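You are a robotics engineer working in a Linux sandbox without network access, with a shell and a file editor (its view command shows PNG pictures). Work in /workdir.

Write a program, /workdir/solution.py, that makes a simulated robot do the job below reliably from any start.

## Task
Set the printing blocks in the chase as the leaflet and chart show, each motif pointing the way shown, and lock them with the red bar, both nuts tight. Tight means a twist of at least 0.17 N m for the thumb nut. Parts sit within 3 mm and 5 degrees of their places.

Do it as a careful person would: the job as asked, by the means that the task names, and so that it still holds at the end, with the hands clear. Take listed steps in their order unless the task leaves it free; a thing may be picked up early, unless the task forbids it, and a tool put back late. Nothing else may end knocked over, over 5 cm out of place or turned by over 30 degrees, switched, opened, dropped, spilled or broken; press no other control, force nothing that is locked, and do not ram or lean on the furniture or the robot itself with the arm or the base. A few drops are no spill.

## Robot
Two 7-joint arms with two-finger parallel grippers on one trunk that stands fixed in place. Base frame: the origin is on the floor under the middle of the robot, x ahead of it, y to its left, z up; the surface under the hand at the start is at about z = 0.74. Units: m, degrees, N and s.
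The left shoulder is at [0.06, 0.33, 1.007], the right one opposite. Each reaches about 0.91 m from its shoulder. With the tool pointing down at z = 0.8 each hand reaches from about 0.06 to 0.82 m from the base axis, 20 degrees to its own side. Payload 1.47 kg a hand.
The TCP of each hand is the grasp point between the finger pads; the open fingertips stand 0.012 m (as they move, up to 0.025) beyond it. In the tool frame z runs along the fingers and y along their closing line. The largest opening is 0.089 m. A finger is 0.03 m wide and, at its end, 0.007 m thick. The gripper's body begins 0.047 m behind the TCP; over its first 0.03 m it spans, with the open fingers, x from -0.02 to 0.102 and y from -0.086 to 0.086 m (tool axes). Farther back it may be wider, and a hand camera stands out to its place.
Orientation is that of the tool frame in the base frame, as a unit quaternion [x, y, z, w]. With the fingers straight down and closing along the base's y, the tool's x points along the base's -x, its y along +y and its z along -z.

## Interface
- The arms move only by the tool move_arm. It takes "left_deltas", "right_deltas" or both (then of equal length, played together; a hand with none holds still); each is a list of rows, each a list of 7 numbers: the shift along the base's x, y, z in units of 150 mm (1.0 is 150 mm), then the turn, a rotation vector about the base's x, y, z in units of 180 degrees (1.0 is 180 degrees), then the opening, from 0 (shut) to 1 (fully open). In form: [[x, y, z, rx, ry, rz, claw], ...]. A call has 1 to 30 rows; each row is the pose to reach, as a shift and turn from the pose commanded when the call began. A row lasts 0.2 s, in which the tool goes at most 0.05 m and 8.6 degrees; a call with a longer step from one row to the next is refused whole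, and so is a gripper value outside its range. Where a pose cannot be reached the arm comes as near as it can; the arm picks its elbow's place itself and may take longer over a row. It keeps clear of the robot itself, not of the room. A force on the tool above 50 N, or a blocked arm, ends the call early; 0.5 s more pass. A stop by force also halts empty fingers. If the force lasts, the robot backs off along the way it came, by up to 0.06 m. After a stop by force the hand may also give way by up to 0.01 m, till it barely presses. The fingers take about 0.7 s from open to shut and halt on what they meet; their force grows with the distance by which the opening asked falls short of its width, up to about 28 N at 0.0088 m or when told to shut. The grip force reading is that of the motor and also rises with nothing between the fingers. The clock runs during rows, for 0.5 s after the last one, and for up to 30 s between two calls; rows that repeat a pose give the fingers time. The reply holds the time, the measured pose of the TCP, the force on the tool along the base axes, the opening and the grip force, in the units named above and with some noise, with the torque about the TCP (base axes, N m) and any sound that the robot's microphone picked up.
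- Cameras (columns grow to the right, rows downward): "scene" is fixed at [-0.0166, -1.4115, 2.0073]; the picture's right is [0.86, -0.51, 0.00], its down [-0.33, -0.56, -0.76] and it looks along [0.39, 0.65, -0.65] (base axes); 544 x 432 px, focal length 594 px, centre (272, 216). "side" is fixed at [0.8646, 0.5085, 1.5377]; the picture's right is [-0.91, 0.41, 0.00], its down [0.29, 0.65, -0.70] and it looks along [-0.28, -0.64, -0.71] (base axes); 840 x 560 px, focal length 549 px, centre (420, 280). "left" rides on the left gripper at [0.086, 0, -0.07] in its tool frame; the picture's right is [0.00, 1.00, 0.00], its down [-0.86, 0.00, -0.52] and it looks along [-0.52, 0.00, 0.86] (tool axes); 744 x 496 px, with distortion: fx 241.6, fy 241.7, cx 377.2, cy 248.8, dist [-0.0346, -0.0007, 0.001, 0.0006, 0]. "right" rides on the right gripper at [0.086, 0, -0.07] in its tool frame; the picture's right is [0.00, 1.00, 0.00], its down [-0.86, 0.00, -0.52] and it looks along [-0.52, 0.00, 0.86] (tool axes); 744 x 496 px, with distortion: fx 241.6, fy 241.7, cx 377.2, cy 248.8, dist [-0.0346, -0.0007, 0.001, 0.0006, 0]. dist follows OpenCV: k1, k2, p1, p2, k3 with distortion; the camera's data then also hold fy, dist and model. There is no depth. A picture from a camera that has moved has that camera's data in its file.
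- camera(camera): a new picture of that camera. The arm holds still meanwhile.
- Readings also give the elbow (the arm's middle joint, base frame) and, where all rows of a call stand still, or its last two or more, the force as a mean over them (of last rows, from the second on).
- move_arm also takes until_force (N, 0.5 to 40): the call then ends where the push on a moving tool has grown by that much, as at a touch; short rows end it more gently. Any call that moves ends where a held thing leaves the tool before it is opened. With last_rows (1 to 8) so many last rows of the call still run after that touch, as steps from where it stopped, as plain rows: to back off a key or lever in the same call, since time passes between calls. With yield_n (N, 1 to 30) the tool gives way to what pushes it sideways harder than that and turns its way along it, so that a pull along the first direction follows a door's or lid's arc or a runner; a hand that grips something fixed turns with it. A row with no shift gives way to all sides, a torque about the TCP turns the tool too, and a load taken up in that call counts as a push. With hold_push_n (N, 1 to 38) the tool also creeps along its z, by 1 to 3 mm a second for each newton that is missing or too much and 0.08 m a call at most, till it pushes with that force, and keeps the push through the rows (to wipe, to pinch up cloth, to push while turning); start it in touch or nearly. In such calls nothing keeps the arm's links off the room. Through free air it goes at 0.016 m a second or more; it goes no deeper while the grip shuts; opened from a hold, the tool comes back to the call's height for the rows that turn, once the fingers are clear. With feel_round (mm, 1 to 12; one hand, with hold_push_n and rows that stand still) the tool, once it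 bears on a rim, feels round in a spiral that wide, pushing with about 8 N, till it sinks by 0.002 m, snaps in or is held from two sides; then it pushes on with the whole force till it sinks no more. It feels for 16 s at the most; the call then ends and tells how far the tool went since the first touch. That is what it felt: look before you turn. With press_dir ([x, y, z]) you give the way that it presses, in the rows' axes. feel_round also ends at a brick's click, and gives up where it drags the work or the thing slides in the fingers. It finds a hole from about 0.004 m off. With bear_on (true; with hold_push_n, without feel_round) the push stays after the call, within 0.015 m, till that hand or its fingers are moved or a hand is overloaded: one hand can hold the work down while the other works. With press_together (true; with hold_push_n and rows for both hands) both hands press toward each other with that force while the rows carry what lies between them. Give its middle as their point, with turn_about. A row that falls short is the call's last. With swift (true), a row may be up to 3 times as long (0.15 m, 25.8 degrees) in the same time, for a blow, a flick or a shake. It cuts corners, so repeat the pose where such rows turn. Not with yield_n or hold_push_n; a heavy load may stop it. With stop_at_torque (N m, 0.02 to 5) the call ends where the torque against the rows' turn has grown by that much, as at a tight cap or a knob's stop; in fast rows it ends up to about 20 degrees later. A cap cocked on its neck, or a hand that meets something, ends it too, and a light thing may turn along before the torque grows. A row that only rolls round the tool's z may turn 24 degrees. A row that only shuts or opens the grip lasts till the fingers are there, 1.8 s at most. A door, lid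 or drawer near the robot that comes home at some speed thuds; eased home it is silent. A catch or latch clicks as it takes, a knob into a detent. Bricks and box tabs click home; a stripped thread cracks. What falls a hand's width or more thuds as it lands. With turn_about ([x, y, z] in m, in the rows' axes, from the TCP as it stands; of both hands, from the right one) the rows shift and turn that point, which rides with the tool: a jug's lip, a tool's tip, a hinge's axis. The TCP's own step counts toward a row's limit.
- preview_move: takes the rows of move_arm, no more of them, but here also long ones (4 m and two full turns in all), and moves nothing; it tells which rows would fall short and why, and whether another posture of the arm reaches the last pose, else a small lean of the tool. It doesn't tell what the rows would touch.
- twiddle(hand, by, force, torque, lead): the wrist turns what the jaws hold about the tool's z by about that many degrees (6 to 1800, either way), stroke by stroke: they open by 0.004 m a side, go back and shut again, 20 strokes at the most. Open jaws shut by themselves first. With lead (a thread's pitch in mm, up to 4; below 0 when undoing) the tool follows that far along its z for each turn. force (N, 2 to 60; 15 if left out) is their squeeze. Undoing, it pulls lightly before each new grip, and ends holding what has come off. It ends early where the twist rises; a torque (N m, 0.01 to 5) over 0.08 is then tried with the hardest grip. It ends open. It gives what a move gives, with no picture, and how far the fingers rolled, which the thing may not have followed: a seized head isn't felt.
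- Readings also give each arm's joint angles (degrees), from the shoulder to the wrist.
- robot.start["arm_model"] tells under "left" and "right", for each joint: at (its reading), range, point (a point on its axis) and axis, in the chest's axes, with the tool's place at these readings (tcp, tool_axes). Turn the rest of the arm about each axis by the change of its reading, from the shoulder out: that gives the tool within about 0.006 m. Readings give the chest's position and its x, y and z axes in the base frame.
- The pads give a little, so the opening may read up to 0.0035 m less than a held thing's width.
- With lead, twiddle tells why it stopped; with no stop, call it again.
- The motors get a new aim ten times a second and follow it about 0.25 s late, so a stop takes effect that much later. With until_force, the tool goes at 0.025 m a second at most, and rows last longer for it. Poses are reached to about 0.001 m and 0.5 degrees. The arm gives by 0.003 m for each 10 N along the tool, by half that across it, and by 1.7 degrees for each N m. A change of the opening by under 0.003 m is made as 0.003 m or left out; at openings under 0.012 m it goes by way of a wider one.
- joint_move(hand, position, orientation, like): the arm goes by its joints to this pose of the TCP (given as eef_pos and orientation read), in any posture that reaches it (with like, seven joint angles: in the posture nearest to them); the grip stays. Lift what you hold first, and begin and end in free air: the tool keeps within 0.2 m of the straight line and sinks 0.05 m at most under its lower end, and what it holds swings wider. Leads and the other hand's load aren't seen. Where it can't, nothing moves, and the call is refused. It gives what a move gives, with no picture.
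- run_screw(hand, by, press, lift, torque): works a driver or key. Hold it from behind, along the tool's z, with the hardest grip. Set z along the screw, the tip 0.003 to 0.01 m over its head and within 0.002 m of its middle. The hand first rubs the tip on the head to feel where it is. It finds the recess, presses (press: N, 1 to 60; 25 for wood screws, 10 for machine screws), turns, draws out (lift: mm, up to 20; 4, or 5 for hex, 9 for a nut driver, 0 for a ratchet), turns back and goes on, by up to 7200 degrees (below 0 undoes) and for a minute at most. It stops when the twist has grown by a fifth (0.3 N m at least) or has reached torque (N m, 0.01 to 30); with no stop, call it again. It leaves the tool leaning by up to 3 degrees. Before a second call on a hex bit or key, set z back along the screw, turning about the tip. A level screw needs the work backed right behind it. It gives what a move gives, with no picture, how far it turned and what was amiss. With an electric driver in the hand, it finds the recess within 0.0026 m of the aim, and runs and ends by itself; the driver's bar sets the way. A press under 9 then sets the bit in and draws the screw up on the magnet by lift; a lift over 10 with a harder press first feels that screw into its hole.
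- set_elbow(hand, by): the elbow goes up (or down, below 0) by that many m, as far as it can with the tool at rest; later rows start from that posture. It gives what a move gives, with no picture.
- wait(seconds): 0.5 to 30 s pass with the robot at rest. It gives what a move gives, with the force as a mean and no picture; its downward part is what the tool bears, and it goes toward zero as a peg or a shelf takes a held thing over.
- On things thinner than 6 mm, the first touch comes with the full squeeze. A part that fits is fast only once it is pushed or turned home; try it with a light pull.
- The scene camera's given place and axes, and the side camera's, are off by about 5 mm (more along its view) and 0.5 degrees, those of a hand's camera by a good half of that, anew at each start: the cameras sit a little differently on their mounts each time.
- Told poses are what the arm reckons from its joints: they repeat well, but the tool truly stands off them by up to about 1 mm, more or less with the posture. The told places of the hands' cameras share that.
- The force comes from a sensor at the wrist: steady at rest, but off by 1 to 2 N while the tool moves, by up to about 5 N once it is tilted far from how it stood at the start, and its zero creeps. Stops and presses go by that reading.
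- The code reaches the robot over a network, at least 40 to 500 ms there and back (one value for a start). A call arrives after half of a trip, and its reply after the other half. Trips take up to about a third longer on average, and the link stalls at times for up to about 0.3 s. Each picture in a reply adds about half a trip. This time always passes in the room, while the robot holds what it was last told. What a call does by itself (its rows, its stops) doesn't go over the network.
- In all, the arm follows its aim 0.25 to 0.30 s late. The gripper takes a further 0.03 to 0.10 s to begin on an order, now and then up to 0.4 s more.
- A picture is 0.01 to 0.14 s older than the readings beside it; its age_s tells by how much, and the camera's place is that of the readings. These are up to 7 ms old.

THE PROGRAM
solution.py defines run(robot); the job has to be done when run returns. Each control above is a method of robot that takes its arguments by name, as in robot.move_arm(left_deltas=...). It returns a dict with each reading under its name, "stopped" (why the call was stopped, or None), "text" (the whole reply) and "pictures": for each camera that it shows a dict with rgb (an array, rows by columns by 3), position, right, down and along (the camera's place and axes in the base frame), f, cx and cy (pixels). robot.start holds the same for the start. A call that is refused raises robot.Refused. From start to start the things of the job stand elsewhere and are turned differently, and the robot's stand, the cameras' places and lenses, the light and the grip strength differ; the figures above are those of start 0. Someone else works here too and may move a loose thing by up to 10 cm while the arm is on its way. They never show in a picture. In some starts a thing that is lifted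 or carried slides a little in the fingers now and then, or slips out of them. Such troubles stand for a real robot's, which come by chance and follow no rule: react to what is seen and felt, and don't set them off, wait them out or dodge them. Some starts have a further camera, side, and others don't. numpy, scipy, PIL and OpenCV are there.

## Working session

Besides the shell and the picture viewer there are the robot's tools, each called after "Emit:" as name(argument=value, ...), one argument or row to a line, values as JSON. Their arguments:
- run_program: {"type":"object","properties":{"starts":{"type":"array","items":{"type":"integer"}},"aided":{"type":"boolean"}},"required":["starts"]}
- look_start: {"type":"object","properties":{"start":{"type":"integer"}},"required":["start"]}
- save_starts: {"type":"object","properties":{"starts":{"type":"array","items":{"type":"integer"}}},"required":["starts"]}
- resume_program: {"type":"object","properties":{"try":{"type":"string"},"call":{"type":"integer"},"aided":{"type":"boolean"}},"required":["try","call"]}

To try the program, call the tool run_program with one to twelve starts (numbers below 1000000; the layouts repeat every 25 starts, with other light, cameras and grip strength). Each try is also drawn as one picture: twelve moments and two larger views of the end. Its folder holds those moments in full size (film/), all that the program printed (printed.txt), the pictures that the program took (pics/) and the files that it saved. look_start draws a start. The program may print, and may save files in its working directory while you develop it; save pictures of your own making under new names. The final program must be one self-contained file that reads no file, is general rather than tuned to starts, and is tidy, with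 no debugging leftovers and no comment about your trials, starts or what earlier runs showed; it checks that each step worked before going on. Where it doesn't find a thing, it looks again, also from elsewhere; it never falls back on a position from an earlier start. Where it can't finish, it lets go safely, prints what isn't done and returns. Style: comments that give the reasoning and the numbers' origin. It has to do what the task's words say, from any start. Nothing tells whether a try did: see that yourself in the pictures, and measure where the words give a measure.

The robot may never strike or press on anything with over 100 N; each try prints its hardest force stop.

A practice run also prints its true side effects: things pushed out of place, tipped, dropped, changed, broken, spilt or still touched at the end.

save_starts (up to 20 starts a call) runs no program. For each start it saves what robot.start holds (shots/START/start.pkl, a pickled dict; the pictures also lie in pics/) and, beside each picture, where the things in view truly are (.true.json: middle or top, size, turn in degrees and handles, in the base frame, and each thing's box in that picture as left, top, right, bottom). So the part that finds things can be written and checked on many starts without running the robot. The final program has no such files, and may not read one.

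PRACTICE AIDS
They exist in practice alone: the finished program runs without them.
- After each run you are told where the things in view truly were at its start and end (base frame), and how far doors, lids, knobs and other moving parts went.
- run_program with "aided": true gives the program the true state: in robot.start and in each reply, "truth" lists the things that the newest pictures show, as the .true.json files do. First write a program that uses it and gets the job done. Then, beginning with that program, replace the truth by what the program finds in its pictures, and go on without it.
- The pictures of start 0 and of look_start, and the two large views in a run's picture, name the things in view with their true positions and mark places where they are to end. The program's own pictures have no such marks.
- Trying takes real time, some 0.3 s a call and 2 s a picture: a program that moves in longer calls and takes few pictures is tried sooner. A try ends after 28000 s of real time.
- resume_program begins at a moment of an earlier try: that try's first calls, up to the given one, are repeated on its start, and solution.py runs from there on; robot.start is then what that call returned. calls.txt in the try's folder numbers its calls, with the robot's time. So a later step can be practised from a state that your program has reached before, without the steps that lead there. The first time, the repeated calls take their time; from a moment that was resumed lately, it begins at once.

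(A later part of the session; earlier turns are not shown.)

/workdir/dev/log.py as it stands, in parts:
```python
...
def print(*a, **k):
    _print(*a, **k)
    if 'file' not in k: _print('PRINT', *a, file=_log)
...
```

```bash
cd /workdir && cat src/4_plan.py
```

```text
# ---------------------------------------------------------------------------------------------
# Planning
# ---------------------------------------------------------------------------------------------
Place = namedtuple("Place", "name kind T")              # T in the chase's frame
Grip = namedtuple("Grip", "T width cost")               # T: the tool in the part's frame
Move = namedtuple("Move", "cost hand grip part drop")   # drop: where the part is to be let go

FINGER_GAP = 4 * MM         # between each open finger and the part


def leaflet():
    """The places, in the leaflet's order. Blocks are 40 mm long and spacers 20 mm."""
    lanes = {column: (2.5 - column) * PITCH for column in (1, 2, 3, 4)}
    places = [Place(f"the spacer of column {column}", "spacer", pose(-10 * MM, lanes[column], PLATE))
              for column in (2, 4)]
    for column, y in lanes.items():
        first, motifs = (20 * MM, ODD_COLUMN) if column % 2 else (40 * MM, EVEN_COLUMN)
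        for row, (motif, yaw) in enumerate(motifs):
            T = pose(-first - 40 * MM * row, y, PLATE, yaw)
            places.append(Place(f"the {motif} of column {column}", motif, T))
    places.append(Place("the bar", "bar", pose(STUD_X, 0, PLATE)))
    places += [Place(f"the {name} nut", "nut", pose(STUD_X, y, PLATE + BAR_THICK))
               for name, y in (("left", STUD_Y), ("right", -STUD_Y))]
    return places


def make_grips(kind):
    """The ways to hold a part from above. Leaning about the closing line adds reach."""
    # Each style: turns, width, height of the fingertips, how far they stay short of the middle
    # (mm), largest lean, cost. A deep grip leaves the part room to slide in; the shallow ones
    # are for tight corners.
    square, round_about = (0, 90, 180, 270), range(0, 360, 20)
    leans = (0, 4, 8, 12, 16, 20, 25, 29, 33, 37, 41, 45)
    if kind in TOPPLED:     # closing along y it can be tipped; along x only taken out of a corner
        x, y, z = TOPPLED[kind].size
        styles = [(turns, width, max(z - depth, 3), 0, 37, cost) for depth, cost in ((24, 0), (15, 1), (9, 3))
                  for turns, width in (((0, 180), y), ((90, 270), x))]
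        leans = range(-25, 36, 10)
    elif kind in MOTIFS:    # at 7.5 mm the tips meet the rails just as the block meets the floor
        styles = [(square, 40, 4, 0, 37, 0), (square, 40, 7.5, 0, 16, 0.3), (square, 40, 12, 11, 37, 3)]
    elif kind == "spacer":
        styles = [((90, 270), 20, 3, 0, 37, 0), ((0, 180), 40, 3, 0, 37, 0), ((0, 180), 40, 9.5, 0, 0, 5)]
    elif kind == "bar":     # by the ends or the sides of its handle
        styles = [((0, 180), 60, 11.5, 0, 45, 0.5), ((90, 270), 12, 11.5, 0, 16, 0)]
    else:
        styles = [(round_about, 25, 3, 0, 37, 0), (round_about, 25, 6, 8, 0, 3)]
    grips = []
    for turns, width, height, short, most, cost in styles:
        for turn, lean in itertools.product(turns, leans):
            if lean <= most:
                # A leaning finger, 30 mm wide, holds with its lower corner: bring that to the part.
                tips = np.array([min(0.35 * lean, 9) - short, 0, height + 15 * abs(np.sin(np.radians(lean)))])
                T = pose(yaw=turn) @ tool_pose(tips * MM, 0, lean) @ pose(z=-tip_reach(width * MM))
                grips.append(Grip(T, width * MM, cost + abs(lean) / 10))
    return grips


GRIPS = {kind: make_grips(kind) for kind in (*KIT, *TOPPLED)}


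@functools.lru_cache
def finger_points(opening):
    """Points on the fingers in the tool's frame: 7.7 mm thick, and 13 mm from 17 mm up."""
    profile = [(0, 0), *((np.interp(up, (8, 17), (7.7, 13)), up) for up in (0, 4, 8, 11, 14, 17, 23, 30))]
    return np.array([(x, side * (opening / 2 / MM + out), tip_reach(opening) / MM - up)
                     for out, up in profile
                     for side in (-1, 1) for x in range(-15, 16, 3)]) * MM


# Corners of the camera, of the finger links and of the body, in the tool's frame.
BODY_POINTS = np.array([(x, side * y, z) for side in (-1, 1) for x, y, z in (
    (105, 25, -47), (115, 25, -80), (20, 86, -47), (-20, 86, -47), (-30, 30, -47), (-50, 20, -110))]) * MM


class Table:
    """What is known of the table, and the choice of the next move.

    Costs only rank the choices. One unit stands for 10 degrees of lean, for a joint near its
    limit, or for each millimetre that the fingers lack of 4 mm of room.
    """

    def __init__(self, hands, chase, boards):
        self.hands, self.chase, self.boards = hands, chase, boards
        self.middle, self.foot = chase.T @ pose(STUD_X / 2), chase.T @ pose(STUD_X)
        self.loose, self.placed = [], {}        # the placed parts by the name of their place
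        self.area = None                        # where parts may be set down
        self.failed = []                        # poses of the tool that have led to a mishap
        self.doubted = []                       # parts that a close look didn't bear out

    def others(self, part=None):
        return [thing for thing in (self.chase, *self.placed.values(), *self.loose) if thing is not part]

    def missing(self):
        """The kinds of which a part isn't accounted for, and what these become by falling over."""
        short = Counter(KIT) - Counter(thing.kind for thing in self.others())
        for part in self.loose:
            if part.kind in TOPPLED:
                short -= Counter([kind for kind in TOPPLED[part.kind].kinds if kind in short][:1])
        return [*short, *(kind for kind, toppled in TOPPLED.items() if short.keys() & toppled.kinds)]

    def add(self, found):
        """Take on the best of the finds, as far as the kit has such parts."""
        for part in best_apart(found):
            if part.kind in self.missing():
                self.loose.append(part)

    def search(self, views, kinds):
        """What looks like these kinds on the bare table in the arms' reach, the likeliest first."""
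        found = []
        for kind in kinds:
            guesses = matches(views, Thing(kind, pose(0.55, -0.05, TABLE)), 0.72, least=0.5)
            found += self.confirm(views, guesses, 8)
        return best_apart(part for part in found if not any(
            part.kind == other.kind and apart(part.T, other.T) < 10 * MM for other in self.doubted))

    def find_loose(self, views):
        """Find the parts that stand upright on the bare table."""
        self.loose = []
        self.add(self.search(views, [kind for kind in self.missing() if kind in KIT]))

    def hints(self, views):
        """Yield places where a missing part may have fallen over; it takes a close look to tell."""
        for part in self.search(views, self.missing())[:3]:
            yield part.T

    def find_strays(self, views, near):
        """Find missing parts that have fallen on the chase or on others, and may lean.

        Their height isn't known, so each level up to the top of the set blocks is searched.
        """
        levels, found = [pose(*near[:2, 3], TABLE + height * MM) for height in range(0, 41, 8)], []
        for kind in self.missing():
            guesses = [guess for T in levels for guess in matches(views, Thing(kind, T), 0.17, least=0.3)
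                       if self.has_space(guess, 8 * MM)]
            found += [fit_askew(views, guess, self.others()) for guess in best_apart(guesses)[:6]]
        self.add([part for part in found if part.score > 0.35 and self.has_space(part, 4 * MM)])

    def has_space(self, guess, give, part=None):
        """Whether the guess, made smaller by `give` all round, is clear of all things but `part`.

        A nut may sit on a stud, so the chase doesn't count against it.
        """
        points = guess.corners(give)
        others = [other for other in self.others(part) if (guess.kind, other.kind) != ("nut", "chase")]
        return points[:, 2].min() > TABLE and all(other.distance(points) > 0 for other in others)

    def mark_area(self):
        """Note the hull of the chase and the parts as first seen: there is table for certain."""
        corners = transform(self.chase.T, self.chase.shape.edges[:, 0])
        self.area = self.area or Delaunay([*corners[:, :2], *(part.T[:2, 3] for part in self.loose)])

    def confirm(self, views, guesses, most, part=None):
        """Those of the first guesses in free space whose edges fit too.

        Pattern times edges scores 0.5 to 0.9 for a part, and under 0.35 for a chance likeness.
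        """
        free, found = (guess for guess in guesses if self.has_space(guess, 4 * MM, part)), []
        for guess in itertools.islice(free, most):
            rest = guess, self.others(part), ASKEW if guess.astray else ON_TABLE
            found.append(fit(views, *rest) if len(views) > 1 else fit_close(views[0], *rest))
            found[-1].score *= guess.score
        return [thing for thing in best_apart(found) if thing.score > 0.38]

    def find_again(self, part, view):
        """Measure a part anew. It may have been moved, by up to 0.1 m."""
        for radius, turn in ((8 * MM, 10), (0.12, 180)):
            for seen in self.confirm([view], matches([view], part, radius, turn), 4, part):
                part.T, part.score = seen.T, seen.score
                return
        self.doubted.append(part)
        raise Mishap(f"the {part.kind} isn't where it was")

    def room(self, points, part=None):
        """The least distance from the points to the boards or to any thing but `part`.

        The boards lean back by about 28 degrees, of which 22 are counted on.
        """
        middle = pose(*points.mean(0))
        room = min(thing.distance(points) for thing in self.others(part)
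                   if thing.kind in ("chase", "bar") or apart(thing.T, middle) < 0.16)
        foremost = points[:, 0] - 0.4 * (points[:, 2] - TABLE)
        near = self.boards[self.boards[:, 0] < foremost.max() + room + 5 * MM]
        beside = abs(points[:, 1, None] - near[:, 1]) < 15 * MM
        return min(room, (near[:, 0] - 5 * MM - foremost[:, None])[beside].min(initial=np.inf))

    def pose_cost(self, hand, tool, opening, part=None):
        """The cost of bringing the fingers to a pose; infinite if they don't get there.

        They need 1.2 mm of room, as the tool is true to about 1 mm. What has failed costs more
        each time, so that another way is tried.
        """
        cost = hand.strain(tool)
        if cost < np.inf:
            fingers, body = transform(tool, finger_points(opening)), transform(tool, BODY_POINTS)
            # The body is known less well than the fingers, so it keeps farther off.
            room = min(self.room(fingers, part), self.room(body, part) - 4 * MM,
                       fingers[:, 2].min() - TABLE + 3 * MM, body[:, 2].min() - TABLE - 15 * MM)
            cost += max(4 - room / MM, 0) if room > 1.2 * MM else np.inf
            cost += 4 * sum(np.exp(-(apart(tool, T) / (8 * MM)) ** 2 - (turn_between(tool, T) / 20) ** 2)
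                            for T in self.failed if apart(tool, T) < 20 * MM)
        return cost

    def grip_cost(self, hand, grip, T, part):
        return self.pose_cost(hand, T @ grip.T, grip.width + 2 * FINGER_GAP, part)

    def holds(self, part):
        """The ways to pick a part up where it lies."""
        ways = []
        for hand, grip in itertools.product(self.hands, GRIPS[part.kind]):
            cost = grip.cost + self.grip_cost(hand, grip, part.T, part) + 0.3 * hand.parked
            if cost < np.inf:
                ways.append(Move(cost, hand, grip, part, None))
        return ways

    def deliveries(self, place, part=None):
        """The ways to hold a part so that it can be put in at its place.

        A block goes into its lane 6 mm short and slides home in the fingers. If there is to be
        a finger in front of it, or the arm is too short, it goes in farther back and is pushed.
        """
        goal = self.chase.T @ place.T
        drops = [(back, extra) for back, extra in ((6, 0), (17, 2), (45, 2.5))
                 if place.T[0, 3] - back * MM > STUD_X + 30 * MM] or [(0, 0)]       # clear of the studs
        turns = range(0, 360, max(SHAPES[place.kind].symmetry, 60))
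        ways = []
        for hand, grip in itertools.product(self.hands, GRIPS[place.kind]):
            options = [(extra + self.grip_cost(hand, grip, raised(drop, 2.5 * MM), part), drop)
                       for back, extra in drops for turn in turns
                       for drop in [shifted(goal, -back * MM * self.chase.T[:3, 0]) @ pose(yaw=turn)]]
            cost, drop = min(options, key=lambda option: option[0])
            if cost < np.inf:
                ways.append(Move(cost, hand, grip, None, drop))
        return ways

    def free_spots(self, part):
        """Poses on the table with room for the part and for fingers, the shortest detour first."""
        def free(points, room):
            return (self.area.find_simplex(points[:, :2]) >= 0).all() and self.room(points, part) > room

        grid = [pose(x, y, TABLE) for x in np.arange(0.3, 0.75, 0.025) for y in np.arange(-0.6, 0.6, 0.025)]
        outline = part.shape.edges[::3, 0]
        for spot in sorted(grid, key=lambda spot: apart(spot, part.T) + apart(spot, self.foot)):
            if free(spot[None, :3, 3], 55 * MM):
                for yaw in range(0, part.shape.symmetry, 30):
                    if free(transform(spot @ pose(yaw=yaw), outline), 25 * MM):
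                        yield spot @ pose(yaw=yaw)

    def by_way_of_table(self, part, deliveries):
        """The best move of a part to a spot from where it can be delivered, or None.

        With no deliveries given, it only has to be picked up again from there.
        """
        holds, best = self.holds(part), None
        deliveries = deliveries or [Move(0, hand, grip, part, None)
                                    for hand in self.hands for grip in GRIPS[part.kind]]
        turns = [pose(yaw=turn) for turn in range(0, 360, max(part.shape.symmetry, 60))]
        for count, spot in enumerate(self.free_spots(part) if holds else ()):
            if best and best.cost < 2 + count / 50:     # grow less choosy as the spots get farther
                break
            then = min(way.cost + way.grip.cost + way.hand.strain(spot @ turn @ way.grip.T)
                       for way in deliveries for turn in turns[:4])
            for way, turn in itertools.product(holds if then < np.inf else (), turns):
                cost = then + way.cost + way.hand.strain(spot @ turn @ way.grip.T)
                if cost < (best.cost if best else np.inf):
                    best = way._replace(cost=cost, drop=spot @ turn)
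        return best

    def tipping(self, part):
        """The best move that sets a toppled part down tipped past its balance, or None.

        The fingers close along the axis of the fall, and whatever is lowest touches the table.
        """
        tipped = Thing(part.kind, small_move((0, 0, 0, 0, -np.radians(TOPPLED[part.kind].tip), 0)))
        corners, best = tipped.corners(), None
        holds = [way for way in self.holds(part) if abs(way.grip.T[1, 1]) > 0.9]
        for count, spot in enumerate(self.free_spots(part) if holds else ()):
            if best and best.cost < 2 + count / 50:
                break
            for way, turn in itertools.product(holds, range(0, 360, part.shape.symmetry)):
                fingers = transform(tipped.T @ way.grip.T, finger_points(way.grip.width))
                lowest = min(corners[:, 2].min(), fingers[:, 2].min())
                drop = spot @ pose(yaw=turn) @ pose(10 * MM - corners[:, 0].mean(), 0, -lowest) @ tipped.T
                least = best.cost if best else np.inf
                if way.cost + way.hand.strain(drop @ way.grip.T) < least:
                    cost = way.cost + self.grip_cost(way.hand, way.grip, raised(drop, MM), part)
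                    best = way._replace(cost=cost, drop=drop) if cost < least else best
        return best

    def in_line(self, part, place, back=3 * MM):
        """Whether the part sits at its place, within the task's tolerances, or up to `back` short."""
        x, y, z = (inv(self.chase.T) @ part.T - place.T)[:3, 3]
        turn = wrap(yaw_of(inv(self.chase.T @ place.T) @ part.T), part.shape.symmetry)
        return (part.kind == place.kind and -back < x < 3 * MM and abs(y) < 3 * MM and abs(turn) < 5
                and z < 3.5 * MM + NUT_TRAVEL * (part.kind == "nut") and tilt_of(part.T) < 7)

    def seated(self, place):
        """A loose part that has only to be pushed or turned home at this place, or None."""
        back = 55 * MM if place.kind in LANE_PARTS else 3 * MM
        return next((part for part in self.loose if part.astray and self.in_line(part, place, back)), None)

    def strays(self, place):
        """The parts that lie on the chase or on others and don't belong there, the highest first."""
        strays = [part for part in self.loose if part.astray and part is not self.seated(place)
                  and not any(self.in_line(part, other) for other in leaflet())]
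        return sorted(strays, key=lambda part: -part.T[2, 3])

    def direct(self, parts, deliveries):
        """The best move of one of the parts straight to its place, or None."""
        # The columns are set from left to right, so the parts on the left are used up first.
        moves = [way._replace(cost=way.cost + hold.cost - 2 * part.T[1, 3], part=part)
                 for part in parts for hold in self.holds(part)
                 for way in deliveries if way.hand is hold.hand and way.grip is hold.grip]
        return min(moves, key=lambda move: move.cost, default=None)

    def aside(self, parts, deliveries=None):
        """The best move of one of the parts to a free spot on the table, or None."""
        moves = [part.kind in TOPPLED and self.tipping(part) or self.by_way_of_table(part, deliveries)
                 for part in parts]
        return min(filter(None, moves), key=lambda move: move.cost, default=None)

    def next_move(self, place):
        """The next move toward filling the place, and whether it ends at the place.

        Strays are cleared away first, unless the only one is just the part that is wanted.
        """
        strays = self.strays(place)
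        parts = strays or [part for part in self.loose if part.kind == place.kind]
        if not strays:
            deliveries = self.deliveries(place)
        elif len(strays) == 1 and strays[0].kind == place.kind and not self.seated(place):
            deliveries = self.deliveries(place, strays[0])
        else:
            deliveries = []
        move = self.direct(parts, deliveries)
        if move:
            return move, True
        if deliveries or strays:
            # A part that is hemmed in is freed by moving a neighbour away.
            neighbours = [thing for thing in self.loose if thing not in parts
                          and any(apart(thing.T, part.T) < 0.08 for part in parts)]
            move = self.aside(parts, deliveries) or self.aside(neighbours)
        if not move:
            raise Mishap("no part for it is within reach")
        return move, False
```

```bash
cd /workdir && cat src/5_job.py
```

```text
# ---------------------------------------------------------------------------------------------
# The job
# ---------------------------------------------------------------------------------------------
# Where the left hand looks from (the right one mirrors it). The first round shows most of what
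# the arms reach; the second looks in between, and at the sides and the near edge.
SURVEYS = (((0.37, 0.42), (0.62, 0.4), (0.62, 0.1), (0.37, 0.1)),
           ((0.3, 0.58), (0.52, 0.56), (0.7, 0.26), (0.48, 0.25), (0.54, 0.0), (0.3, 0.22)))
TIGHT = 0.19                # N m: the 0.17 asked for, and twice the noise of the reading
FIRM = 0.3                  # N m: more than this isn't needed
SHORT = 4.5 * MM            # a descent that ends higher has met something (2 mm are the arm's give)


class Job:
    def __init__(self, robot):
        self.robot = robot
        self.hands = [Hand(robot, name) for name in ("left", "right")]
        self.hand = self.hands[0]       # the one at work; the other is parked
        self.table = None
        self.picked_at = None           # where the tool took the part that it holds
        self.suspects = []              # where the hand was at mishaps: a part may have fallen there
        self.upset = True               # whether the table has to be looked over
        self.proof_due = False          # whether the lanes have to be
        self.faults = []

    def use(self, hand):
        """Give the table to this hand."""
        for other in self.hands:
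            if other is not hand:
                other.park()
        self.hand = hand

    # Finding things ---------------------------------------------------------------------------

    def overview(self, spots):
        """Pictures by both hands from 0.3 m up, the cameras looking nearly straight down."""
        views = []
        for hand in sorted(self.hands, key=lambda hand: hand.parked):
            self.use(hand)
            hand.asked = FULL_OPENING
            own = []
            for x, y in spots:
                hand.swing(tool_pose((x, y * hand.side, TABLE + 0.2), 0, 25))
                own.append(hand.look())
            if not hand.calibrated:
                mount, score = calibrate(own)
                if score < 0.7:         # nearly all of the fingers' edges show
                    raise Mishap(f"the {hand.name} camera could not be calibrated")
                hand.mount, hand.calibrated = mount, True
                for view in own:
                    view.set_mount(mount)
            views += own
        return views

    def hover(self, centre, x=-0.05, y=0.0):
        """Bring the camera of the nearer hand 0.21 m over a spot; x and y put its fingers beside it."""
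        self.use(min(self.hands, key=lambda hand: abs(hand.bearing(centre)) + 5 * hand.parked))
        self.hand.asked = FULL_OPENING
        position = (max(centre[0, 3] + x, 0.3), centre[1, 3] + y, TABLE + 0.11)
        self.hand.swing(self.hand.drawn_in(tool_pose(position, 0, 25), 0.68))

    def look_round(self, centre):
        """Four close pictures, of which at least two show each point within 0.12 m of the centre."""
        views = []
        for x, y in ((-0.11, 0.07), (-0.02, 0.07), (-0.02, -0.07), (-0.11, -0.07)):
            self.hover(centre, x, y)
            views.append(self.hand.look())
        return views

    def find_chase(self, views):
        """The table with the chase and the boards on it, or None. Parts may hide some of the chase."""
        for guess in matches(views, Thing("chase", pose(0.65, 0, TABLE)), 0.4, turn=30)[:3]:
            chase = fit(views, guess, (), leeway((5, 5, 0), (0, 0, 3)), WIDE)
            if chase.score > 0.3:
                return Table(self.hands, chase, find_boards(views, chase.T[0, 3] + 0.05))
        return None

    def survey(self):
        """Find all the parts that aren't placed. While any is missing, look from more places."""
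        if self.table and all(apart(self.hand.T, T) > 0.06 for T in self.suspects):
            self.suspects = [self.hand.T, *self.suspects[:2]]
        views = []
        for spots in SURVEYS:
            views += self.overview(spots)
            self.table = table = self.table or self.find_chase(views)
            if table:
                table.find_loose(views)
                table.mark_area()
                for centre in itertools.chain([table.middle], self.suspects, table.hints(views)):
                    if table.missing():
                        table.find_strays(self.look_round(centre), centre)
                if not table.missing():
                    return
        if not self.table:
            raise Mishap("the chase isn't to be seen")

    def see_chase(self, view, held=()):
        """The chase as this picture has it, which takes out what the arm is off by here."""
        chase = fit([view], self.table.chase, [*self.table.placed.values(), *held],
                    leeway((1, 1, 0.7), (0.1, 0.1, 0.2)), WIDE)
        return chase if chase.score > 0.3 else self.table.chase

    def offset(self, part, place):
        """Look at a part that was put in. Returns how far it is from its place (x, y in mm)."""
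        view = self.hand.look()
        chase = self.see_chase(view, [part])
        correction = chase.T @ inv(self.table.chase.T)
        seen = fit_close(view, Thing(part.kind, correction @ part.T), [chase, *self.table.placed.values()],
                         leeway((2, 2, 0.2), (0, 0, 1)), WIDE)
        if seen.score < 0.35:
            raise Mishap(f"{place.name} isn't where it was let go")
        part.T = inv(correction) @ seen.T
        return (inv(chase.T) @ seen.T - place.T)[:2, 3] / MM

    # Handling ---------------------------------------------------------------------------------

    def pick(self, part, grip):
        """Look at the part from close by and grip it. False if it isn't as it was planned for."""
        hand = self.hand
        hand.asked = grip.width + 2 * FINGER_GAP
        hand.swing(part.T @ pose(z=HOVER) @ grip.T)
        before = part.T
        self.table.find_again(part, hand.look())
        if apart(before, part.T) > 6 * MM or self.table.grip_cost(hand, grip, part.T, part) == np.inf:
            return False
        if hand.descend(part.T @ grip.T, up=part.T[:3, 2]) > SHORT:
            raise Mishap(f"the fingers met something beside the {part.kind}")
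        hand.set_opening(0.0)
        self.check_grip(grip)
        self.picked_at = hand.aim
        return True

    def check_grip(self, grip):
        """The opening reads up to 3.5 mm less than the width of what is held."""
        if abs(self.hand.opening - grip.width) > 3.5 * MM:
            raise Mishap("the part isn't in the fingers as it should be")

    def bring(self, part, grip, drop):
        """Carry the part over `drop`. Returns a picture from there and the part as it is held."""
        hand = self.hand
        hand.travel(raised(drop @ grip.T, HOVER))
        self.check_grip(grip)
        view = hand.look()
        return view, fit_held(view, Thing(part.kind, hand.T @ inv(grip.T)))

    def let_go(self):
        self.picked_at = None
        self.hand.set_opening(self.hand.opening + 2 * FINGER_GAP)
        self.hand.lift()

    def set_down(self, part, grip, spot):
        """Put the held part on the table, by touch."""
        view, held = self.bring(part, grip, spot)
        if self.hand.descend(spot @ inv(held.T) @ view.tool, beyond=4 * MM) > 8 * MM:
            raise Mishap("something lies where the part was to be set down")
        self.let_go()
        part.T = spot
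        if tilt_of(spot) > 5:           # it has fallen on another face
            self.survey()

    def put_in(self, part, grip, drop, place):
        """Put the held part in at its place, by way of `drop`."""
        hand, table = self.hand, self.table
        inside = inv(table.chase.T) @ raised(drop, NUT_TRAVEL * (place.kind == "nut"))
        # A part that misses stands on a rim, 8 mm or more too high. It gets a second look, and
        # is then tried beside: the chamfers take up 1.2 mm, so steps of 1.8 mm miss nothing.
        for back, aside in ((0, 0), (0, 0), (2, 1.8), (2, -1.8)):
            view, held = self.bring(part, grip, drop)
            chase = self.see_chase(view, [held])
            in_hand = inv(view.tool) @ held.T
            seat = chase.T @ pose(-back * MM * (place.kind in LANE_PARTS), aside * MM) @ inside @ inv(in_hand)
            high = hand.descend(seat, beyond=3 * MM) > SHORT
            # A nut that stands on its stud's tip is only 3 mm too high, so it is always felt in.
            if place.kind == "nut" or (place.kind == "bar" and high):
                hand.play([hand.aim] * 3, trust=1, feel_round=4, hold_push_n=6, press_dir=[0, 0, -1])
                high = hand.T[2, 3] - seat[2, 3] > 3.5 * MM
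            if not high:
                break
            hand.lift()
        else:
            raise Mishap(f"{place.name} doesn't go in")
        short = place.T[0, 3] - (inv(chase.T) @ seat @ in_hand)[0, 3]
        if place.kind in LANE_PARTS and short < 10 * MM:
            hand.move((0, 0, 1.5 * MM))         # just off the floor, so that only its neighbour stops it
            hand.push((short + 2 * MM) * chase.T[:3, 0])
            inside = shifted(inside, (min((inv(chase.T) @ hand.T @ in_hand - inside)[0, 3], short), 0, 0))
        part.T = table.chase.T @ inside
        self.let_go()

    def push_home(self, part, place):
        """Push a part up its lane with the shut fingers, low down if the rails and studs allow."""
        table = self.table
        ahead = table.chase.T[:3, 0]
        home = table.chase.T @ pose(*place.T[:3, 3])
        behind = part.shape.boxes[0, 1, 0] + 15 * MM            # half the part and half a finger
        way = apart(part.T, home) + 9 * MM                      # from 7 mm behind it to 2 mm beyond
        ways = []
        choices = itertools.product(self.hands, (0, -6, 6, -9, 9), (0, 5, 10, 15, 20), (3, 11))
        for hand, aside, lean, up in choices:
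            tips = (2 * MM - behind - way, aside * MM, (up + 15 * np.sin(np.radians(lean))) * MM)
            start = home @ tool_pose(tips, 0, lean) @ pose(z=-tip_reach(0))
            cost = table.pose_cost(hand, start, 0, part) + hand.strain(shifted(start, way * ahead))
            ways.append((cost + abs(aside) / 3 + lean / 10 + up / 8 + 2 * hand.parked, hand, start))
        cost, hand, start = min(ways, key=lambda way: way[0])
        if cost == np.inf:
            raise Mishap("there is no room to push it home")
        self.use(hand)
        hand.asked = 0.0
        hand.swing(raised(start, HOVER))
        if hand.descend(start) > SHORT:
            table.failed.append(start)
            raise Mishap("the fingers met something behind it")
        hand.push(way * ahead)
        hand.move(-5 * MM * ahead)
        hand.lift(HOVER + 10 * MM)
        part.T = shifted(part.T, (home - part.T)[:3, 3] @ ahead * ahead)

    def tighten(self, nut, place):
        """Run the nut down its stud and nip it up. Returns whether it then resists as it should."""
        hand = self.hand
        stud = self.see_chase(hand.look(), [nut]).T @ place.T
        # The fingertips stay 3 mm over the bar, so that only the nut resists them.
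        start = tool_pose(raised(stud, 3 * MM + tip_reach(25 * MM))[:3, 3], hand.bearing(stud) + STROKE / 2)
        hand.asked = 25 * MM + 2 * FINGER_GAP
        hand.swing(raised(start, HOVER))
        if hand.descend(start) > SHORT:
            raise Mishap(f"the fingers met something beside {place.name}")
        # Six turns take 14 strokes. At about 0.2 N m the pads begin to ride over the knurls,
        # and each further stroke adds a little.
        for _ in range(20):
            if hand.stroke(start, TIGHT):
                break
        for _ in range(3):
            hand.stroke(start, FIRM)
        tight = any(hand.stroke(start, TIGHT) for _ in range(5))
        hand.lift()
        nut.T = self.table.chase.T @ place.T
        return tight

    # The order of work ------------------------------------------------------------------------

    def settle(self, part, place):
        """Bring home a part that is in its lane or on its stud, and check it."""
        tight = place.kind != "nut" or self.tighten(part, place)
        x, y = self.offset(part, place)
        for _ in range(3):
            if place.kind in LANE_PARTS and x < -2 and abs(y) < 3:
                self.push_home(part, place)
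                x, y = self.offset(part, place)
        # The rails or the studs hold a part to 0.5 mm, and what follows it closes a small gap.
        # A picture can be 3 mm out; a part that has missed its place is much farther off.
        if max(abs(x), abs(y)) > 4.5:
            raise Mishap(f"{place.name} doesn't sit in its place")
        self.table.loose.remove(part)
        self.table.placed[place.name] = part
        if not tight:
            self.faults.append(f"{place.name} may not be tight")

    def proofread(self):
        """Look over the lanes, and close up any whose last part has been knocked back."""
        table = self.table
        last = {place.T[1, 3]: place for place in leaflet() if place.name in table.placed}
        if last and all(place.kind in LANE_PARTS for place in last.values()):
            views = self.look_round(table.middle)
            for place in last.values():
                part = table.placed[place.name]
                for seen in table.confirm(views, matches(views, part, 30 * MM, 5), 1, part):
                    if table.in_line(seen, place, 30 * MM) and not table.in_line(seen, place, 2 * MM):
                        part.T = seen.T
                        self.push_home(part, place)
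        self.proof_due = False

    def work_on(self, place):
        """One move toward filling the place; it may only clear the way or bring a part nearer."""
        part = self.table.seated(place)
        if part and not self.table.strays(place):
            self.hover(part.T)
            return self.settle(part, place)
        move, direct = self.table.next_move(place)
        self.use(move.hand)
        self.table.failed.append(move.part.T @ move.grip.T)     # till it has worked
        if self.pick(move.part, move.grip):
            if direct:
                self.put_in(move.part, move.grip, move.drop, place)
                self.settle(move.part, place)
            else:
                self.set_down(move.part, move.grip, move.drop)
        self.table.failed.pop()

    def get_clear(self):
        """Put back what is still in the fingers, open them and lift the hand."""
        hand = self.hand
        if self.picked_at is None and hand.T[2, 3] > CRUISE:
            return
        if self.picked_at is not None and hand.opening > 5 * MM:
            hand.play(hand.route(raised(self.picked_at, HOVER)))
            hand.descend(raised(hand.aim, self.picked_at[2, 3] - hand.aim[2, 3]), beyond=3 * MM)
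        self.let_go()

    def fill(self, place):
        """Work on a place till it is filled; after a mishap, see first how things lie now.

        Fetching back, righting and placing a fallen part can take five tries; 15 allow for three falls.
        """
        self.proof_due |= place.kind == "bar"       # it needs all four lanes closed up
        for _ in range(15):
            try:
                if self.upset:
                    self.get_clear()
                    self.survey()
                    self.upset = False
                if self.proof_due and not self.table.strays(place):
                    self.proofread()
                self.work_on(place)
                if place.name in self.table.placed:
                    self.suspects, self.table.failed, self.table.doubted = [], [], []
                    return True
            except (Mishap, self.robot.Refused) as mishap:
                print(f"{place.name}: {mishap}")
                self.upset = self.proof_due = True
        return False

    def do(self):
        """Fill the places in their order, as far as that goes; then let go, stand clear and report."""
        left = list(itertools.dropwhile(self.fill, leaflet()))
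        with contextlib.suppress(Mishap, self.robot.Refused):
            self.get_clear()
        with contextlib.suppress(Mishap, self.robot.Refused):
            self.hand.park()
        undone = self.faults + [place.name for place in left]
        print("Not done: " + "; ".join(undone) if undone else "Done.")


def run(robot):
    Job(robot).do()
```

```bash
cd /workdir && ls dev; cat dev/log.py dev/topple.py dev/stress.py; cat dev/common.py; cat dev/events.sh; ls runs/026_start73 runs/025_start62 runs/025_start63; du -sh runs
```

```text
brief.sh
cam.py
common.py
events.sh
exphead.py
geo.pkl
geo.py
geo2.py
geo3.pkl
geo3.py
layouts.pkl
log.py
motif.py
stress.py
t1.py
t10.py
t11.py
t12.py
t13.py
t14.py
t15.py
t16.py
t17.py
t18.py
t19.py
t2.py
t3.py
t30.py
t31.py
t32.py
t4.py
t5.py
t6.py
t7.py
t8.py
t9.py
topple.py


# ======================= development logging (not part of the final program) ==================
import pickle as _pk, time as _time, traceback as _tb
_log = open('log.txt', 'w', buffering=1)
_n = dict(shot=0, call=0)
def L(*a): print(*a, file=_log)
def _p(T): return '(%.1f %.1f %.1f y%.1f t%.1f)' % (*(T[:3, 3] * 1000), yaw_of(T), tilt_of(T))
_look = Hand.look
def _logged_look(self):
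    v = _look(self)
    pic = dict(right=v.told[:3,0], down=v.told[:3,1], along=v.told[:3,2], position=v.told[:3,3],
               f=v.focal[0], fy=v.focal[1], cx=v.centre[0], cy=v.centre[1], dist=v.dist)
    with open('shots.pkl', 'ab') as f:
        _pk.dump(dict(h=self.name, pic=pic, call=_n['call'], tool=self.T, opening=self.opening, mount=self.mount.copy(), table=self.table_colour), f)
    v.number = _n['shot']; _n['shot'] += 1
    L('      [shot', v.number, self.name, 'call', _n['call'], ']')
    return v
Hand.look = _logged_look
class _Spy:
    def __init__(self, robot): self._r = robot; self.start = robot.start; self.Refused = robot.Refused
    def __getattr__(self, name):
        f = getattr(self._r, name)
        def g(**k):
            reply = f(**k); _n['call'] += 1
            if name != 'camera':
                h = k.get('hand') or ('left' if 'left_deltas' in k else 'right')
                extra = [l for l in reply['text'].split('\n') if l.strip() and not any(x in l for x in ('_eef','_ori','_ft_','_open','_grip','_joint','_elbow','chest','clock','joints allow','_mean'))]
                q = Rotation.from_quat(reply[h + '_orientation']).as_matrix()
                L('      .%d %.0fs %s %s' % (_n['call'], reply['clock'], name[:4], h[0]), '[%.1f %.1f %.1f]' % tuple(np.array(reply[h + '_eef_pos']) * 1000), 'h%.1f' % np.degrees(np.arctan2(q[1,0], q[0,0])),
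                  'o%.1f g%.0f' % (reply[h + '_opening'] * 1000, reply[h + '_grip_force']), 'F', reply[h + '_ft_force'], 'tz%.3f' % reply[h + '_ft_torque'][2], np.round(reply[h + '_joint angles']).astype(int), 'e%.2f' % reply[h + '_elbow'][2],
                  'uf' if 'until_force' in k else '', ' | '.join(extra)[:300])
            elif reply.get('truth'):
                _n['truth'] = reply['truth']
                with open('truth.pkl', 'ab') as fh: _pk.dump((_n['shot'], reply['truth']), fh)
                odd = ['%s%s y%.0f t%.0f' % (t['name'].split()[0], np.round(np.array(t['centre']) * 1000).astype(int), t['yaw'] + 90, t['tilt']) for t in reply['truth'] if t['tilt'] > 3 and t['centre'][2] < 0.795]
                if odd != _n.get('odd') and odd: L('      TRUE', ' '.join(odd))
                _n['odd'] = odd
            return reply
        return g
_fit = fit
def fit(views, thing, *a, **k):
    r = _fit(views, thing, *a, **k)
    if not _n.get('quiet') and (len(views) < 8 or thing.kind == 'chase'):
        d = inv(thing.T) @ r.T
        L('      fit', thing.kind, [getattr(v, 'number', -1) for v in views], 'pre %.2f score %.2f' % (thing.score, r.score), _p(r.T), 'd', np.round(d[:3, 3] * 1000, 1), np.round(np.degrees(Rotation.from_matrix(d[:3, :3]).as_rotvec()), 1))
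        with open('fits.pkl', 'ab') as f:
            _pk.dump(dict(shots=[getattr(v, 'number', -1) for v in views], kind=thing.kind, T0=thing.T, T=r.T, score=r.score), f)
    return r
def _quiet(f):
    def g(*a, **k):
        _n['quiet'] = _n.get('quiet', 0) + 1
        try: return f(*a, **k)
        finally: _n['quiet'] -= 1
    return g
_held = _quiet(fit_held)
def fit_held(view, guess):
    r = _held(view, guess); d = (r.T - guess.T)[:3, 3] / MM
    L('      held', guess.kind, [view.number], '%.2f' % r.score, 'a%.1f z%.1f c%.1f' % (d @ np.cross(view.tool[:3, 1], (0, 0, 1)), d[2], d @ view.tool[:3, 1]), 'SLID' if np.linalg.norm(d) > 3 else '')
    with open('fits.pkl', 'ab') as f: _pk.dump(dict(shots=[view.number], kind=guess.kind, T0=guess.T, T=r.T, score=r.score, held=True), f)
    return r
Table.find_strays = _quiet(Table.find_strays)
_close = _quiet(fit_close)
def fit_close(view, thing, *a):
    r = _close(view, thing, *a); d = inv(thing.T) @ r.T
    if not _n.get('quiet'):
        L('      fit', thing.kind, [view.number], 'pre %.2f score %.2f' % (thing.score, r.score), _p(r.T), 'd', np.round(d[:3, 3] * 1000, 1))
        with open('fits.pkl', 'ab') as f: _pk.dump(dict(shots=[view.number], kind=thing.kind, T0=thing.T, T=r.T, score=r.score), f)
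    return r
def _trace(cls, name, show=None):
    f = getattr(cls, name)
    def g(self, *a, **k):
        t = _time.process_time()
        if cls is Job: L(' ', name, *[x.name if isinstance(x, (Place, Hand)) else x.kind + _p(x.T) if isinstance(x, Thing) else '' for x in a])
        r = f(self, *a, **k)
        if show: L('   =', name, show(self, r, *a), '%.1fs' % (_time.process_time() - t))
        return r
    setattr(cls, name, g)
for _m in [m for m in vars(Job) if m[0] != '_' and m not in ('offset', 'find_chase', 'check_grip', 'use', 'see_chase', 'let_go', 'hover', 'do', 'fill', 'bring')]: _trace(Job, _m)
_trace(Job, 'offset', lambda s, r, *a: np.round(r, 1))
_trace(Hand, 'descend', lambda s, r, *a: '%.1f' % (r * 1000))
_trace(Hand, 'stroke', lambda s, r, *a: '%s %s' % (a[1], r))
_cal = calibrate
def calibrate(v):
    m, sc = _cal(v); L('   calibrate', np.round(m[:3, 3] * 1000, 1), '%.2f' % sc); return m, sc
for _m in ('find_loose', 'find_strays'): _trace(Table, _m, lambda s, r, *a: str(s.missing()) + ' ' + ' '.join('%s(%.0f,%.0f,%.0f t%.0f)%.2f' % (p.kind[:2] + (p.kind[-5:] if p.kind in TOPPLED else ""), *p.T[:3, 3] * 1000, tilt_of(p.T), p.score) for p in s.loose[::-1]))
_trace(Table, 'next_move', lambda s, r, *a: 'direct %s cost %.1f %s %s%s lean %.0f width %.0f drop %s' % (r[1], r[0].cost, r[0].hand.name, r[0].part.kind, _p(r[0].part.T), 180 - tilt_of(r[0].grip.T), r[0].grip.width * 1000, _p(r[0].drop)))
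_print = print
def print(*a, **k):
    _print(*a, **k)
    if 'file' not in k: _print('PRINT', *a, file=_log)
_run = run
def run(robot):
    try: _run(_Spy(robot))
    except BaseException:
        L(_tb.format_exc()); raise

# ---- development only: topple some parts before the job, to exercise the tipping
TOPPLE = dict(what=[('spacer', 1), ('leaf', 2), ('flower', 1), ('nut', 1)])
def _topple(job, kind, times):
    tb = job.table
    part = min((p for p in tb.loose if p.kind == kind), key=lambda p: apart(p.T, pose(0.5, 0)))
    size = np.diff(part.shape.boxes[0], axis=0)[0] / MM
    name = 'test ' + kind
    TOPPLED[name] = Toppled((), tuple(size), 80); SHAPES[name] = part.shape; GRIPS[name] = make_grips(name)
    fake = Thing(name, part.T); tb.loose[tb.loose.index(part)] = fake
    sym = part.shape.symmetry; part.shape.symmetry = max(sym, 90)
    move = tb.tipping(fake); part.shape.symmetry = sym
    tb.loose[tb.loose.index(fake)] = part; del TOPPLED[name]
    if not move: return print('cannot topple', kind)
    job.use(move.hand); hand = job.hand
    job.pick(part, move.grip)
    hand.travel(raised(move.drop @ move.grip.T, HOVER)); hand.descend(move.drop @ move.grip.T, beyond=4 * MM); job.let_go()
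    tb.loose.remove(part)
    centre = pose(*move.drop[:3, 3])
    found = tb.find_strays(job.look_round(centre), centre)
    print('TOPPLED', kind, [(p.kind, round(p.score, 2)) for p in sorted(found, key=lambda p: -p.score)[:3]])
    if times > 1:
        part = tb.loose[-1]; T = part.T @ pose(yaw=180); old = TOPPLED[part.kind]
        fake = Thing(part.kind, T); tb.loose[-1] = fake
        move = tb.tipping(fake); job.use(move.hand); hand = job.hand
        hand.asked = move.grip.width + 2 * FINGER_GAP
        hand.swing(T @ pose(z=HOVER) @ move.grip.T); hand.descend(T @ move.grip.T); hand.set_opening(0)
        hand.travel(raised(move.drop @ move.grip.T, HOVER)); hand.descend(move.drop @ move.grip.T, beyond=4 * MM); job.let_go()
        tb.loose.remove(fake); centre = pose(*move.drop[:3, 3])
        found = tb.find_strays(job.look_round(centre), centre)
        print('TOPPLED again', kind, [(p.kind, round(p.score, 2)) for p in sorted(found, key=lambda p: -p.score)[:3]])
_do = Job.do
def _toppling_do(self):
    self.survey()
    for kind, times in TOPPLE['what']:
        try: _topple(self, kind, times)
        except Exception: print(_tb.format_exc()[-400:]); self.get_clear()
    _do(self)
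Job.do = _toppling_do

# ---- development only: let parts fall on the way, to exercise the recovery
_rng = np.random.default_rng(int(_time.time() * 1000) % 2**31)
STRESS = dict(p=dict(flower=.2, leaf=.2, tulip=.2, spacer=.5, nut=.45, bar=.4), left=10)
_bring = Job.bring
def _dropping_bring(self, part, grip, drop):
    hand = self.hand
    poses = hand.route(raised(drop @ grip.T, HOVER))
    if STRESS['left'] and len(poses) > 6 and _rng.random() < STRESS['p'].get(part.kind, 0):
        STRESS['left'] -= 1
        k = int(_rng.integers(max(3, len(poses) - 6), len(poses)))
        first = max(k - 12, 0)
        if first: hand.play(poses[:first])
        start = hand.aim; seg = (poses + poses[-1:] * 3)[first:k + 3]
        rows = [[*(T[:3, 3] - start[:3, 3]) / 0.15, *Rotation.from_matrix(T[:3, :3] @ start[:3, :3].T).as_rotvec() / np.pi,
                 0.0 if first + i < k - 1 else (grip.width + 0.012) / FULL_OPENING] for i, T in enumerate(seg)]
        hand.read(self.robot.move_arm(**{hand.name + '_deltas': np.array(rows).tolist()})); hand.aim = hand.T
        hand.set_opening(0.0)
        raise Mishap('FORCED DROP of a %s' % part.kind)
    return _bring(self, part, grip, drop)
Job.bring = _dropping_bring
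import pickle, glob, json, os, sys, numpy as np, cv2
def load_src(*names):
    g={}
    for f in sorted(glob.glob('/workdir/src/*.py')):
        if not names or os.path.basename(f)[0] in names:
            exec(compile(open(f).read(), f, 'exec'), g)
    return g
def shots(path):
    out=[]
    with open(os.path.join('/workdir/runs',path,'shots.pkl'),'rb') as f:
        while True:
            try: out.append(pickle.load(f))
            except EOFError: return out
def truth(s):
    th={}
    for f in glob.glob(f'/workdir/shots/{s%25}/pics/*.true.json'):
        for t in json.load(open(f))['things']: th[(t['name'],tuple(t['centre']))]=t
    return list(th.values())
def sheet(imgs, cols, name):
    h=max(i.shape[0] for i in imgs); w=max(i.shape[1] for i in imgs)
    rows=(len(imgs)+cols-1)//cols
    out=np.zeros((rows*h,cols*w,3),np.uint8)
    for k,i in enumerate(imgs):
        if i.ndim==2: i=np.dstack([i]*3)
        out[k//cols*h:k//cols*h+i.shape[0], k%cols*w:k%cols*w+i.shape[1]]=np.clip(i,0,255)
    cv2.imwrite(name,out[...,::-1])
def pickles(path,name):
    out=[]
    with open(os.path.join('/workdir/runs',path,name),'rb') as f:
        while True:
            try: out.append(pickle.load(f))
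            except EOFError: return out
def load_views(G,path):
    out=[]
    files=sorted((f for f in glob.glob(f'/workdir/runs/{path}/pics/*.png') if '/000_' not in f),key=lambda f:int(os.path.basename(f).split('_')[0]))
    for x in shots(path):
        if 'rgb' not in x['pic']:
            f=files[len(out)]; assert x['h'] in f
            x['pic']['rgb']=cv2.imread(f)[...,::-1]
        v=G['View'](x['pic'],x['tool'],x['opening'],x['mount'],x['table']); v.h=x['h']; v.mount=x['mount']; v.number=len(out)
        out.append(v)
    return out
def overlay(G,v,things,zoom=3,pad=25,others=(),box=None):
    im=cv2.resize(v.rgb.astype(np.uint8),None,fx=zoom,fy=zoom,interpolation=cv2.INTER_CUBIC)
    alluv=[]
    for t in things:
        p,uv,n,k=v.find_edges(t,others,2.5)
        m=v.project(G['transform'](t.T,p)) if len(p) else np.zeros((0,2))
        for a,b in zip(m,uv):
            cv2.circle(im,tuple(np.round((a+.5)*zoom-.5).astype(int).tolist()),1,(255,0,0),-1)
            cv2.circle(im,tuple(np.round((b+.5)*zoom-.5).astype(int).tolist()),1,(0,255,255),-1)
        alluv.append(v.project(G['transform'](t.T,t.shape.edges[:,0])))
    a=np.vstack(alluv); lo=np.maximum(a.min(0)-pad,0).astype(int)*zoom; hi=(a.max(0)+pad).astype(int)*zoom
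    if box: lo=np.array(box[:2])*zoom; hi=np.array(box[2:])*zoom
    return im[lo[1]:hi[1],lo[0]:hi[0]]
#!/bin/sh
# events.sh NNN : notable events of a batch
for r in /workdir/runs/$1_start*; do
echo "== $(basename $r) grip $(grep -o ' g[0-9]* ' $r/log.txt | tr -d ' g' | sort -n | tail -1) picks $(grep -c '^  pick' $r/log.txt) strokes $(grep '= stroke' $r/log.txt | awk '{printf "%s", ($4=="True")?($3=="0.3"?"F":"T"):($3=="0.3"?"f":".")}')"
grep "PRINT\|SLID\|Traceback\|Error\|left the tool\|find_strays\|sound\|TRUE" $r/log.txt | grep -v "PRINT.*left the tool" | sed 's/F \[.*e1\.[0-9]*//; s/; the commanded.*//; s/^ *//' | cut -c1-${2:-150}
done
runs/025_start62:
calls.txt
film.png
fits.pkl
log.txt
printed.txt
shots.pkl
solution.py

runs/025_start63:
calls.txt
film.png
fits.pkl
log.txt
printed.txt
shots.pkl
solution.py

runs/026_start73:
calls.txt
film.png
printed.txt
solution.py
230M	runs
```

```bash
cd /workdir && ls /tmp/*.png 2>/dev/null | head; ls pics | head; find runs -name "*.png" | grep -v film.png | head -30; find runs -name "*.png" | wc -l; ls -la runs/020_start33 runs/021_start36; cat shots/0/pics/000_side.true.json | python -c "
import json,sys
d=json.load(sys.stdin)
for t in d['things']: print(t)
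" | grep -i nut
```

```text
/tmp/a.png
/tmp/b.png
/tmp/m0.png
/tmp/m1.png
a.png
73
runs/020_start33:
total 2024
drwxr-xr-x  2 agent agent    4096 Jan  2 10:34 .
drwxr-xr-x 75 agent agent    4096 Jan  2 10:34 ..
-rw-r--r--  1 agent agent   15453 Jan  1  1970 calls.txt
-rw-r--r--  1 agent agent 1358617 Jan  1  1970 film.png
-rw-r--r--  1 agent agent   59678 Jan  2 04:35 fits.pkl
-rw-r--r--  1 agent agent  106662 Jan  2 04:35 log.txt
-rw-r--r--  1 agent agent     407 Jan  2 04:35 printed.txt
-rw-r--r--  1 agent agent  140908 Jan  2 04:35 shots.pkl
-rw-r--r--  1 agent agent   77975 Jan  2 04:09 solution.py
-rw-r--r--  1 agent agent  283590 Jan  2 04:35 truth.pkl

runs/021_start36:
total 2452
drwxr-xr-x  2 agent agent    4096 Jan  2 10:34 .
drwxr-xr-x 75 agent agent    4096 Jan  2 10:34 ..
-rw-r--r--  1 agent agent   30940 Jan  1  1970 calls.txt
-rw-r--r--  1 agent agent 1386123 Jan  1  1970 film.png
-rw-r--r--  1 agent agent   63924 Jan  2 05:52 fits.pkl
-rw-r--r--  1 agent agent  197282 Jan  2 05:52 log.txt
-rw-r--r--  1 agent agent     706 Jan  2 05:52 printed.txt
-rw-r--r--  1 agent agent  322585 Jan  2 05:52 shots.pkl
-rw-r--r--  1 agent agent   80417 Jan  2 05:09 solution.py
-rw-r--r--  1 agent agent  404857 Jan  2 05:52 truth.pkl
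{'name': 'thumb nut', 'centre': [0.556, 0.288, 0.746], 'size': [0.025, 0.025, 0.012], 'yaw': -93.0, 'tilt': 0, 'foot_top_z': [0.74, 0.752], 'box': [543, 492, 561, 511]}
```

```bash
cd /workdir && grep -n "nut" runs/025_start62/log.txt | grep -v "find_loose" | cut -c1-220 | head -60; grep -l "nut on its rim\|nus rim" runs/*/log.txt; grep -ho "nus rim[^ ]* t[0-9]*)[0-9.]*" runs/*/log.txt | head
```

```text
666:  work_on the left nut
667:   = next_move direct True cost 0.0 left nut(591.2 134.1 739.6 y-0.5 t0.0) lean 0 width 25 drop (523.3 -13.9 758.0 y-0.0 t0.0) 1.2s
671:  pick nut(591.2 134.1 739.6 y-0.5 t0.0) 
675:      fit nut [90] pre 0.91 score 1.00 (590.8 133.6 739.5 y-1.0 t0.0) d [-0.4 -0.5 -0.1]
679:  put_in nut(590.8 133.6 739.5 y-1.0 t0.0)   the left nut
682:      held nut [91] 0.99 a0.1 z-0.3 c-0.2 
689:  settle nut(523.3 -13.9 763.6 y-0.0 t0.0) the left nut
690:  tighten nut(523.3 -13.9 763.6 y-0.0 t0.0) the left nut
789:  offset nut(523.3 -13.9 758.0 y-0.0 t0.0) the left nut
792:      fit nut [93] pre 1.00 score 0.94 (522.3 -14.4 757.4 y-0.0 t0.0) d [ 0.5 -0.1 -0. ]
794:  work_on the right nut
795:   = next_move direct True cost 1.4 right nut(690.1 -546.5 739.3 y-0.5 t0.0) lean 0 width 25 drop (523.2 -183.9 758.0 y-0.0 t0.0) 0.9s
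799:  pick nut(690.1 -546.5 739.3 y-0.5 t0.0) 
803:      fit nut [94] pre 0.91 score 1.00 (689.5 -547.0 739.4 y-1.0 t0.0) d [-0.6 -0.5  0.1]
807:  put_in nut(689.5 -547.0 739.4 y-1.0 t0.0)   the right nut
809:PRINT the right nut: stopped in row 13 (right hand): the held thing left the tool; the commanded pose is now the measured one
843:  work_on the right nut
844:   = next_move direct True cost 1.3 right nut(588.2 -313.1 737.2 y-0.5 t0.0) lean 0 width 25 drop (523.2 -183.9 758.0 y-0.0 t0.0) 1.0s
847:  pick nut(588.2 -313.1 737.2 y-0.5 t0.0) 
851:      fit nut [103] pre 0.88 score 0.90 (587.9 -313.8 737.1 y-1.0 t0.0) d [-0.3 -0.6 -0.1]
855:  put_in nut(587.9 -313.8 737.1 y-1.0 t0.0)   the right nut
858:      held nut [104] 0.82 a1.0 z-0.9 c0.3 
865:  settle nut(523.2 -183.9 763.6 y-0.0 t0.0) the right nut
866:  tighten nut(523.2 -183.9 763.6 y-0.0 t0.0) the right nut
965:  offset nut(523.2 -183.9 758.0 y-0.0 t0.0) the right nut
968:      fit nut [106] pre 1.00 score 0.89 (522.9 -182.7 757.6 y-0.1 t0.0) d [ 0.4  1.9 -0. ]
runs/021_start36/log.txt
runs/022_start41/log.txt
runs/022_start43/log.txt
runs/022_start45/log.txt
```

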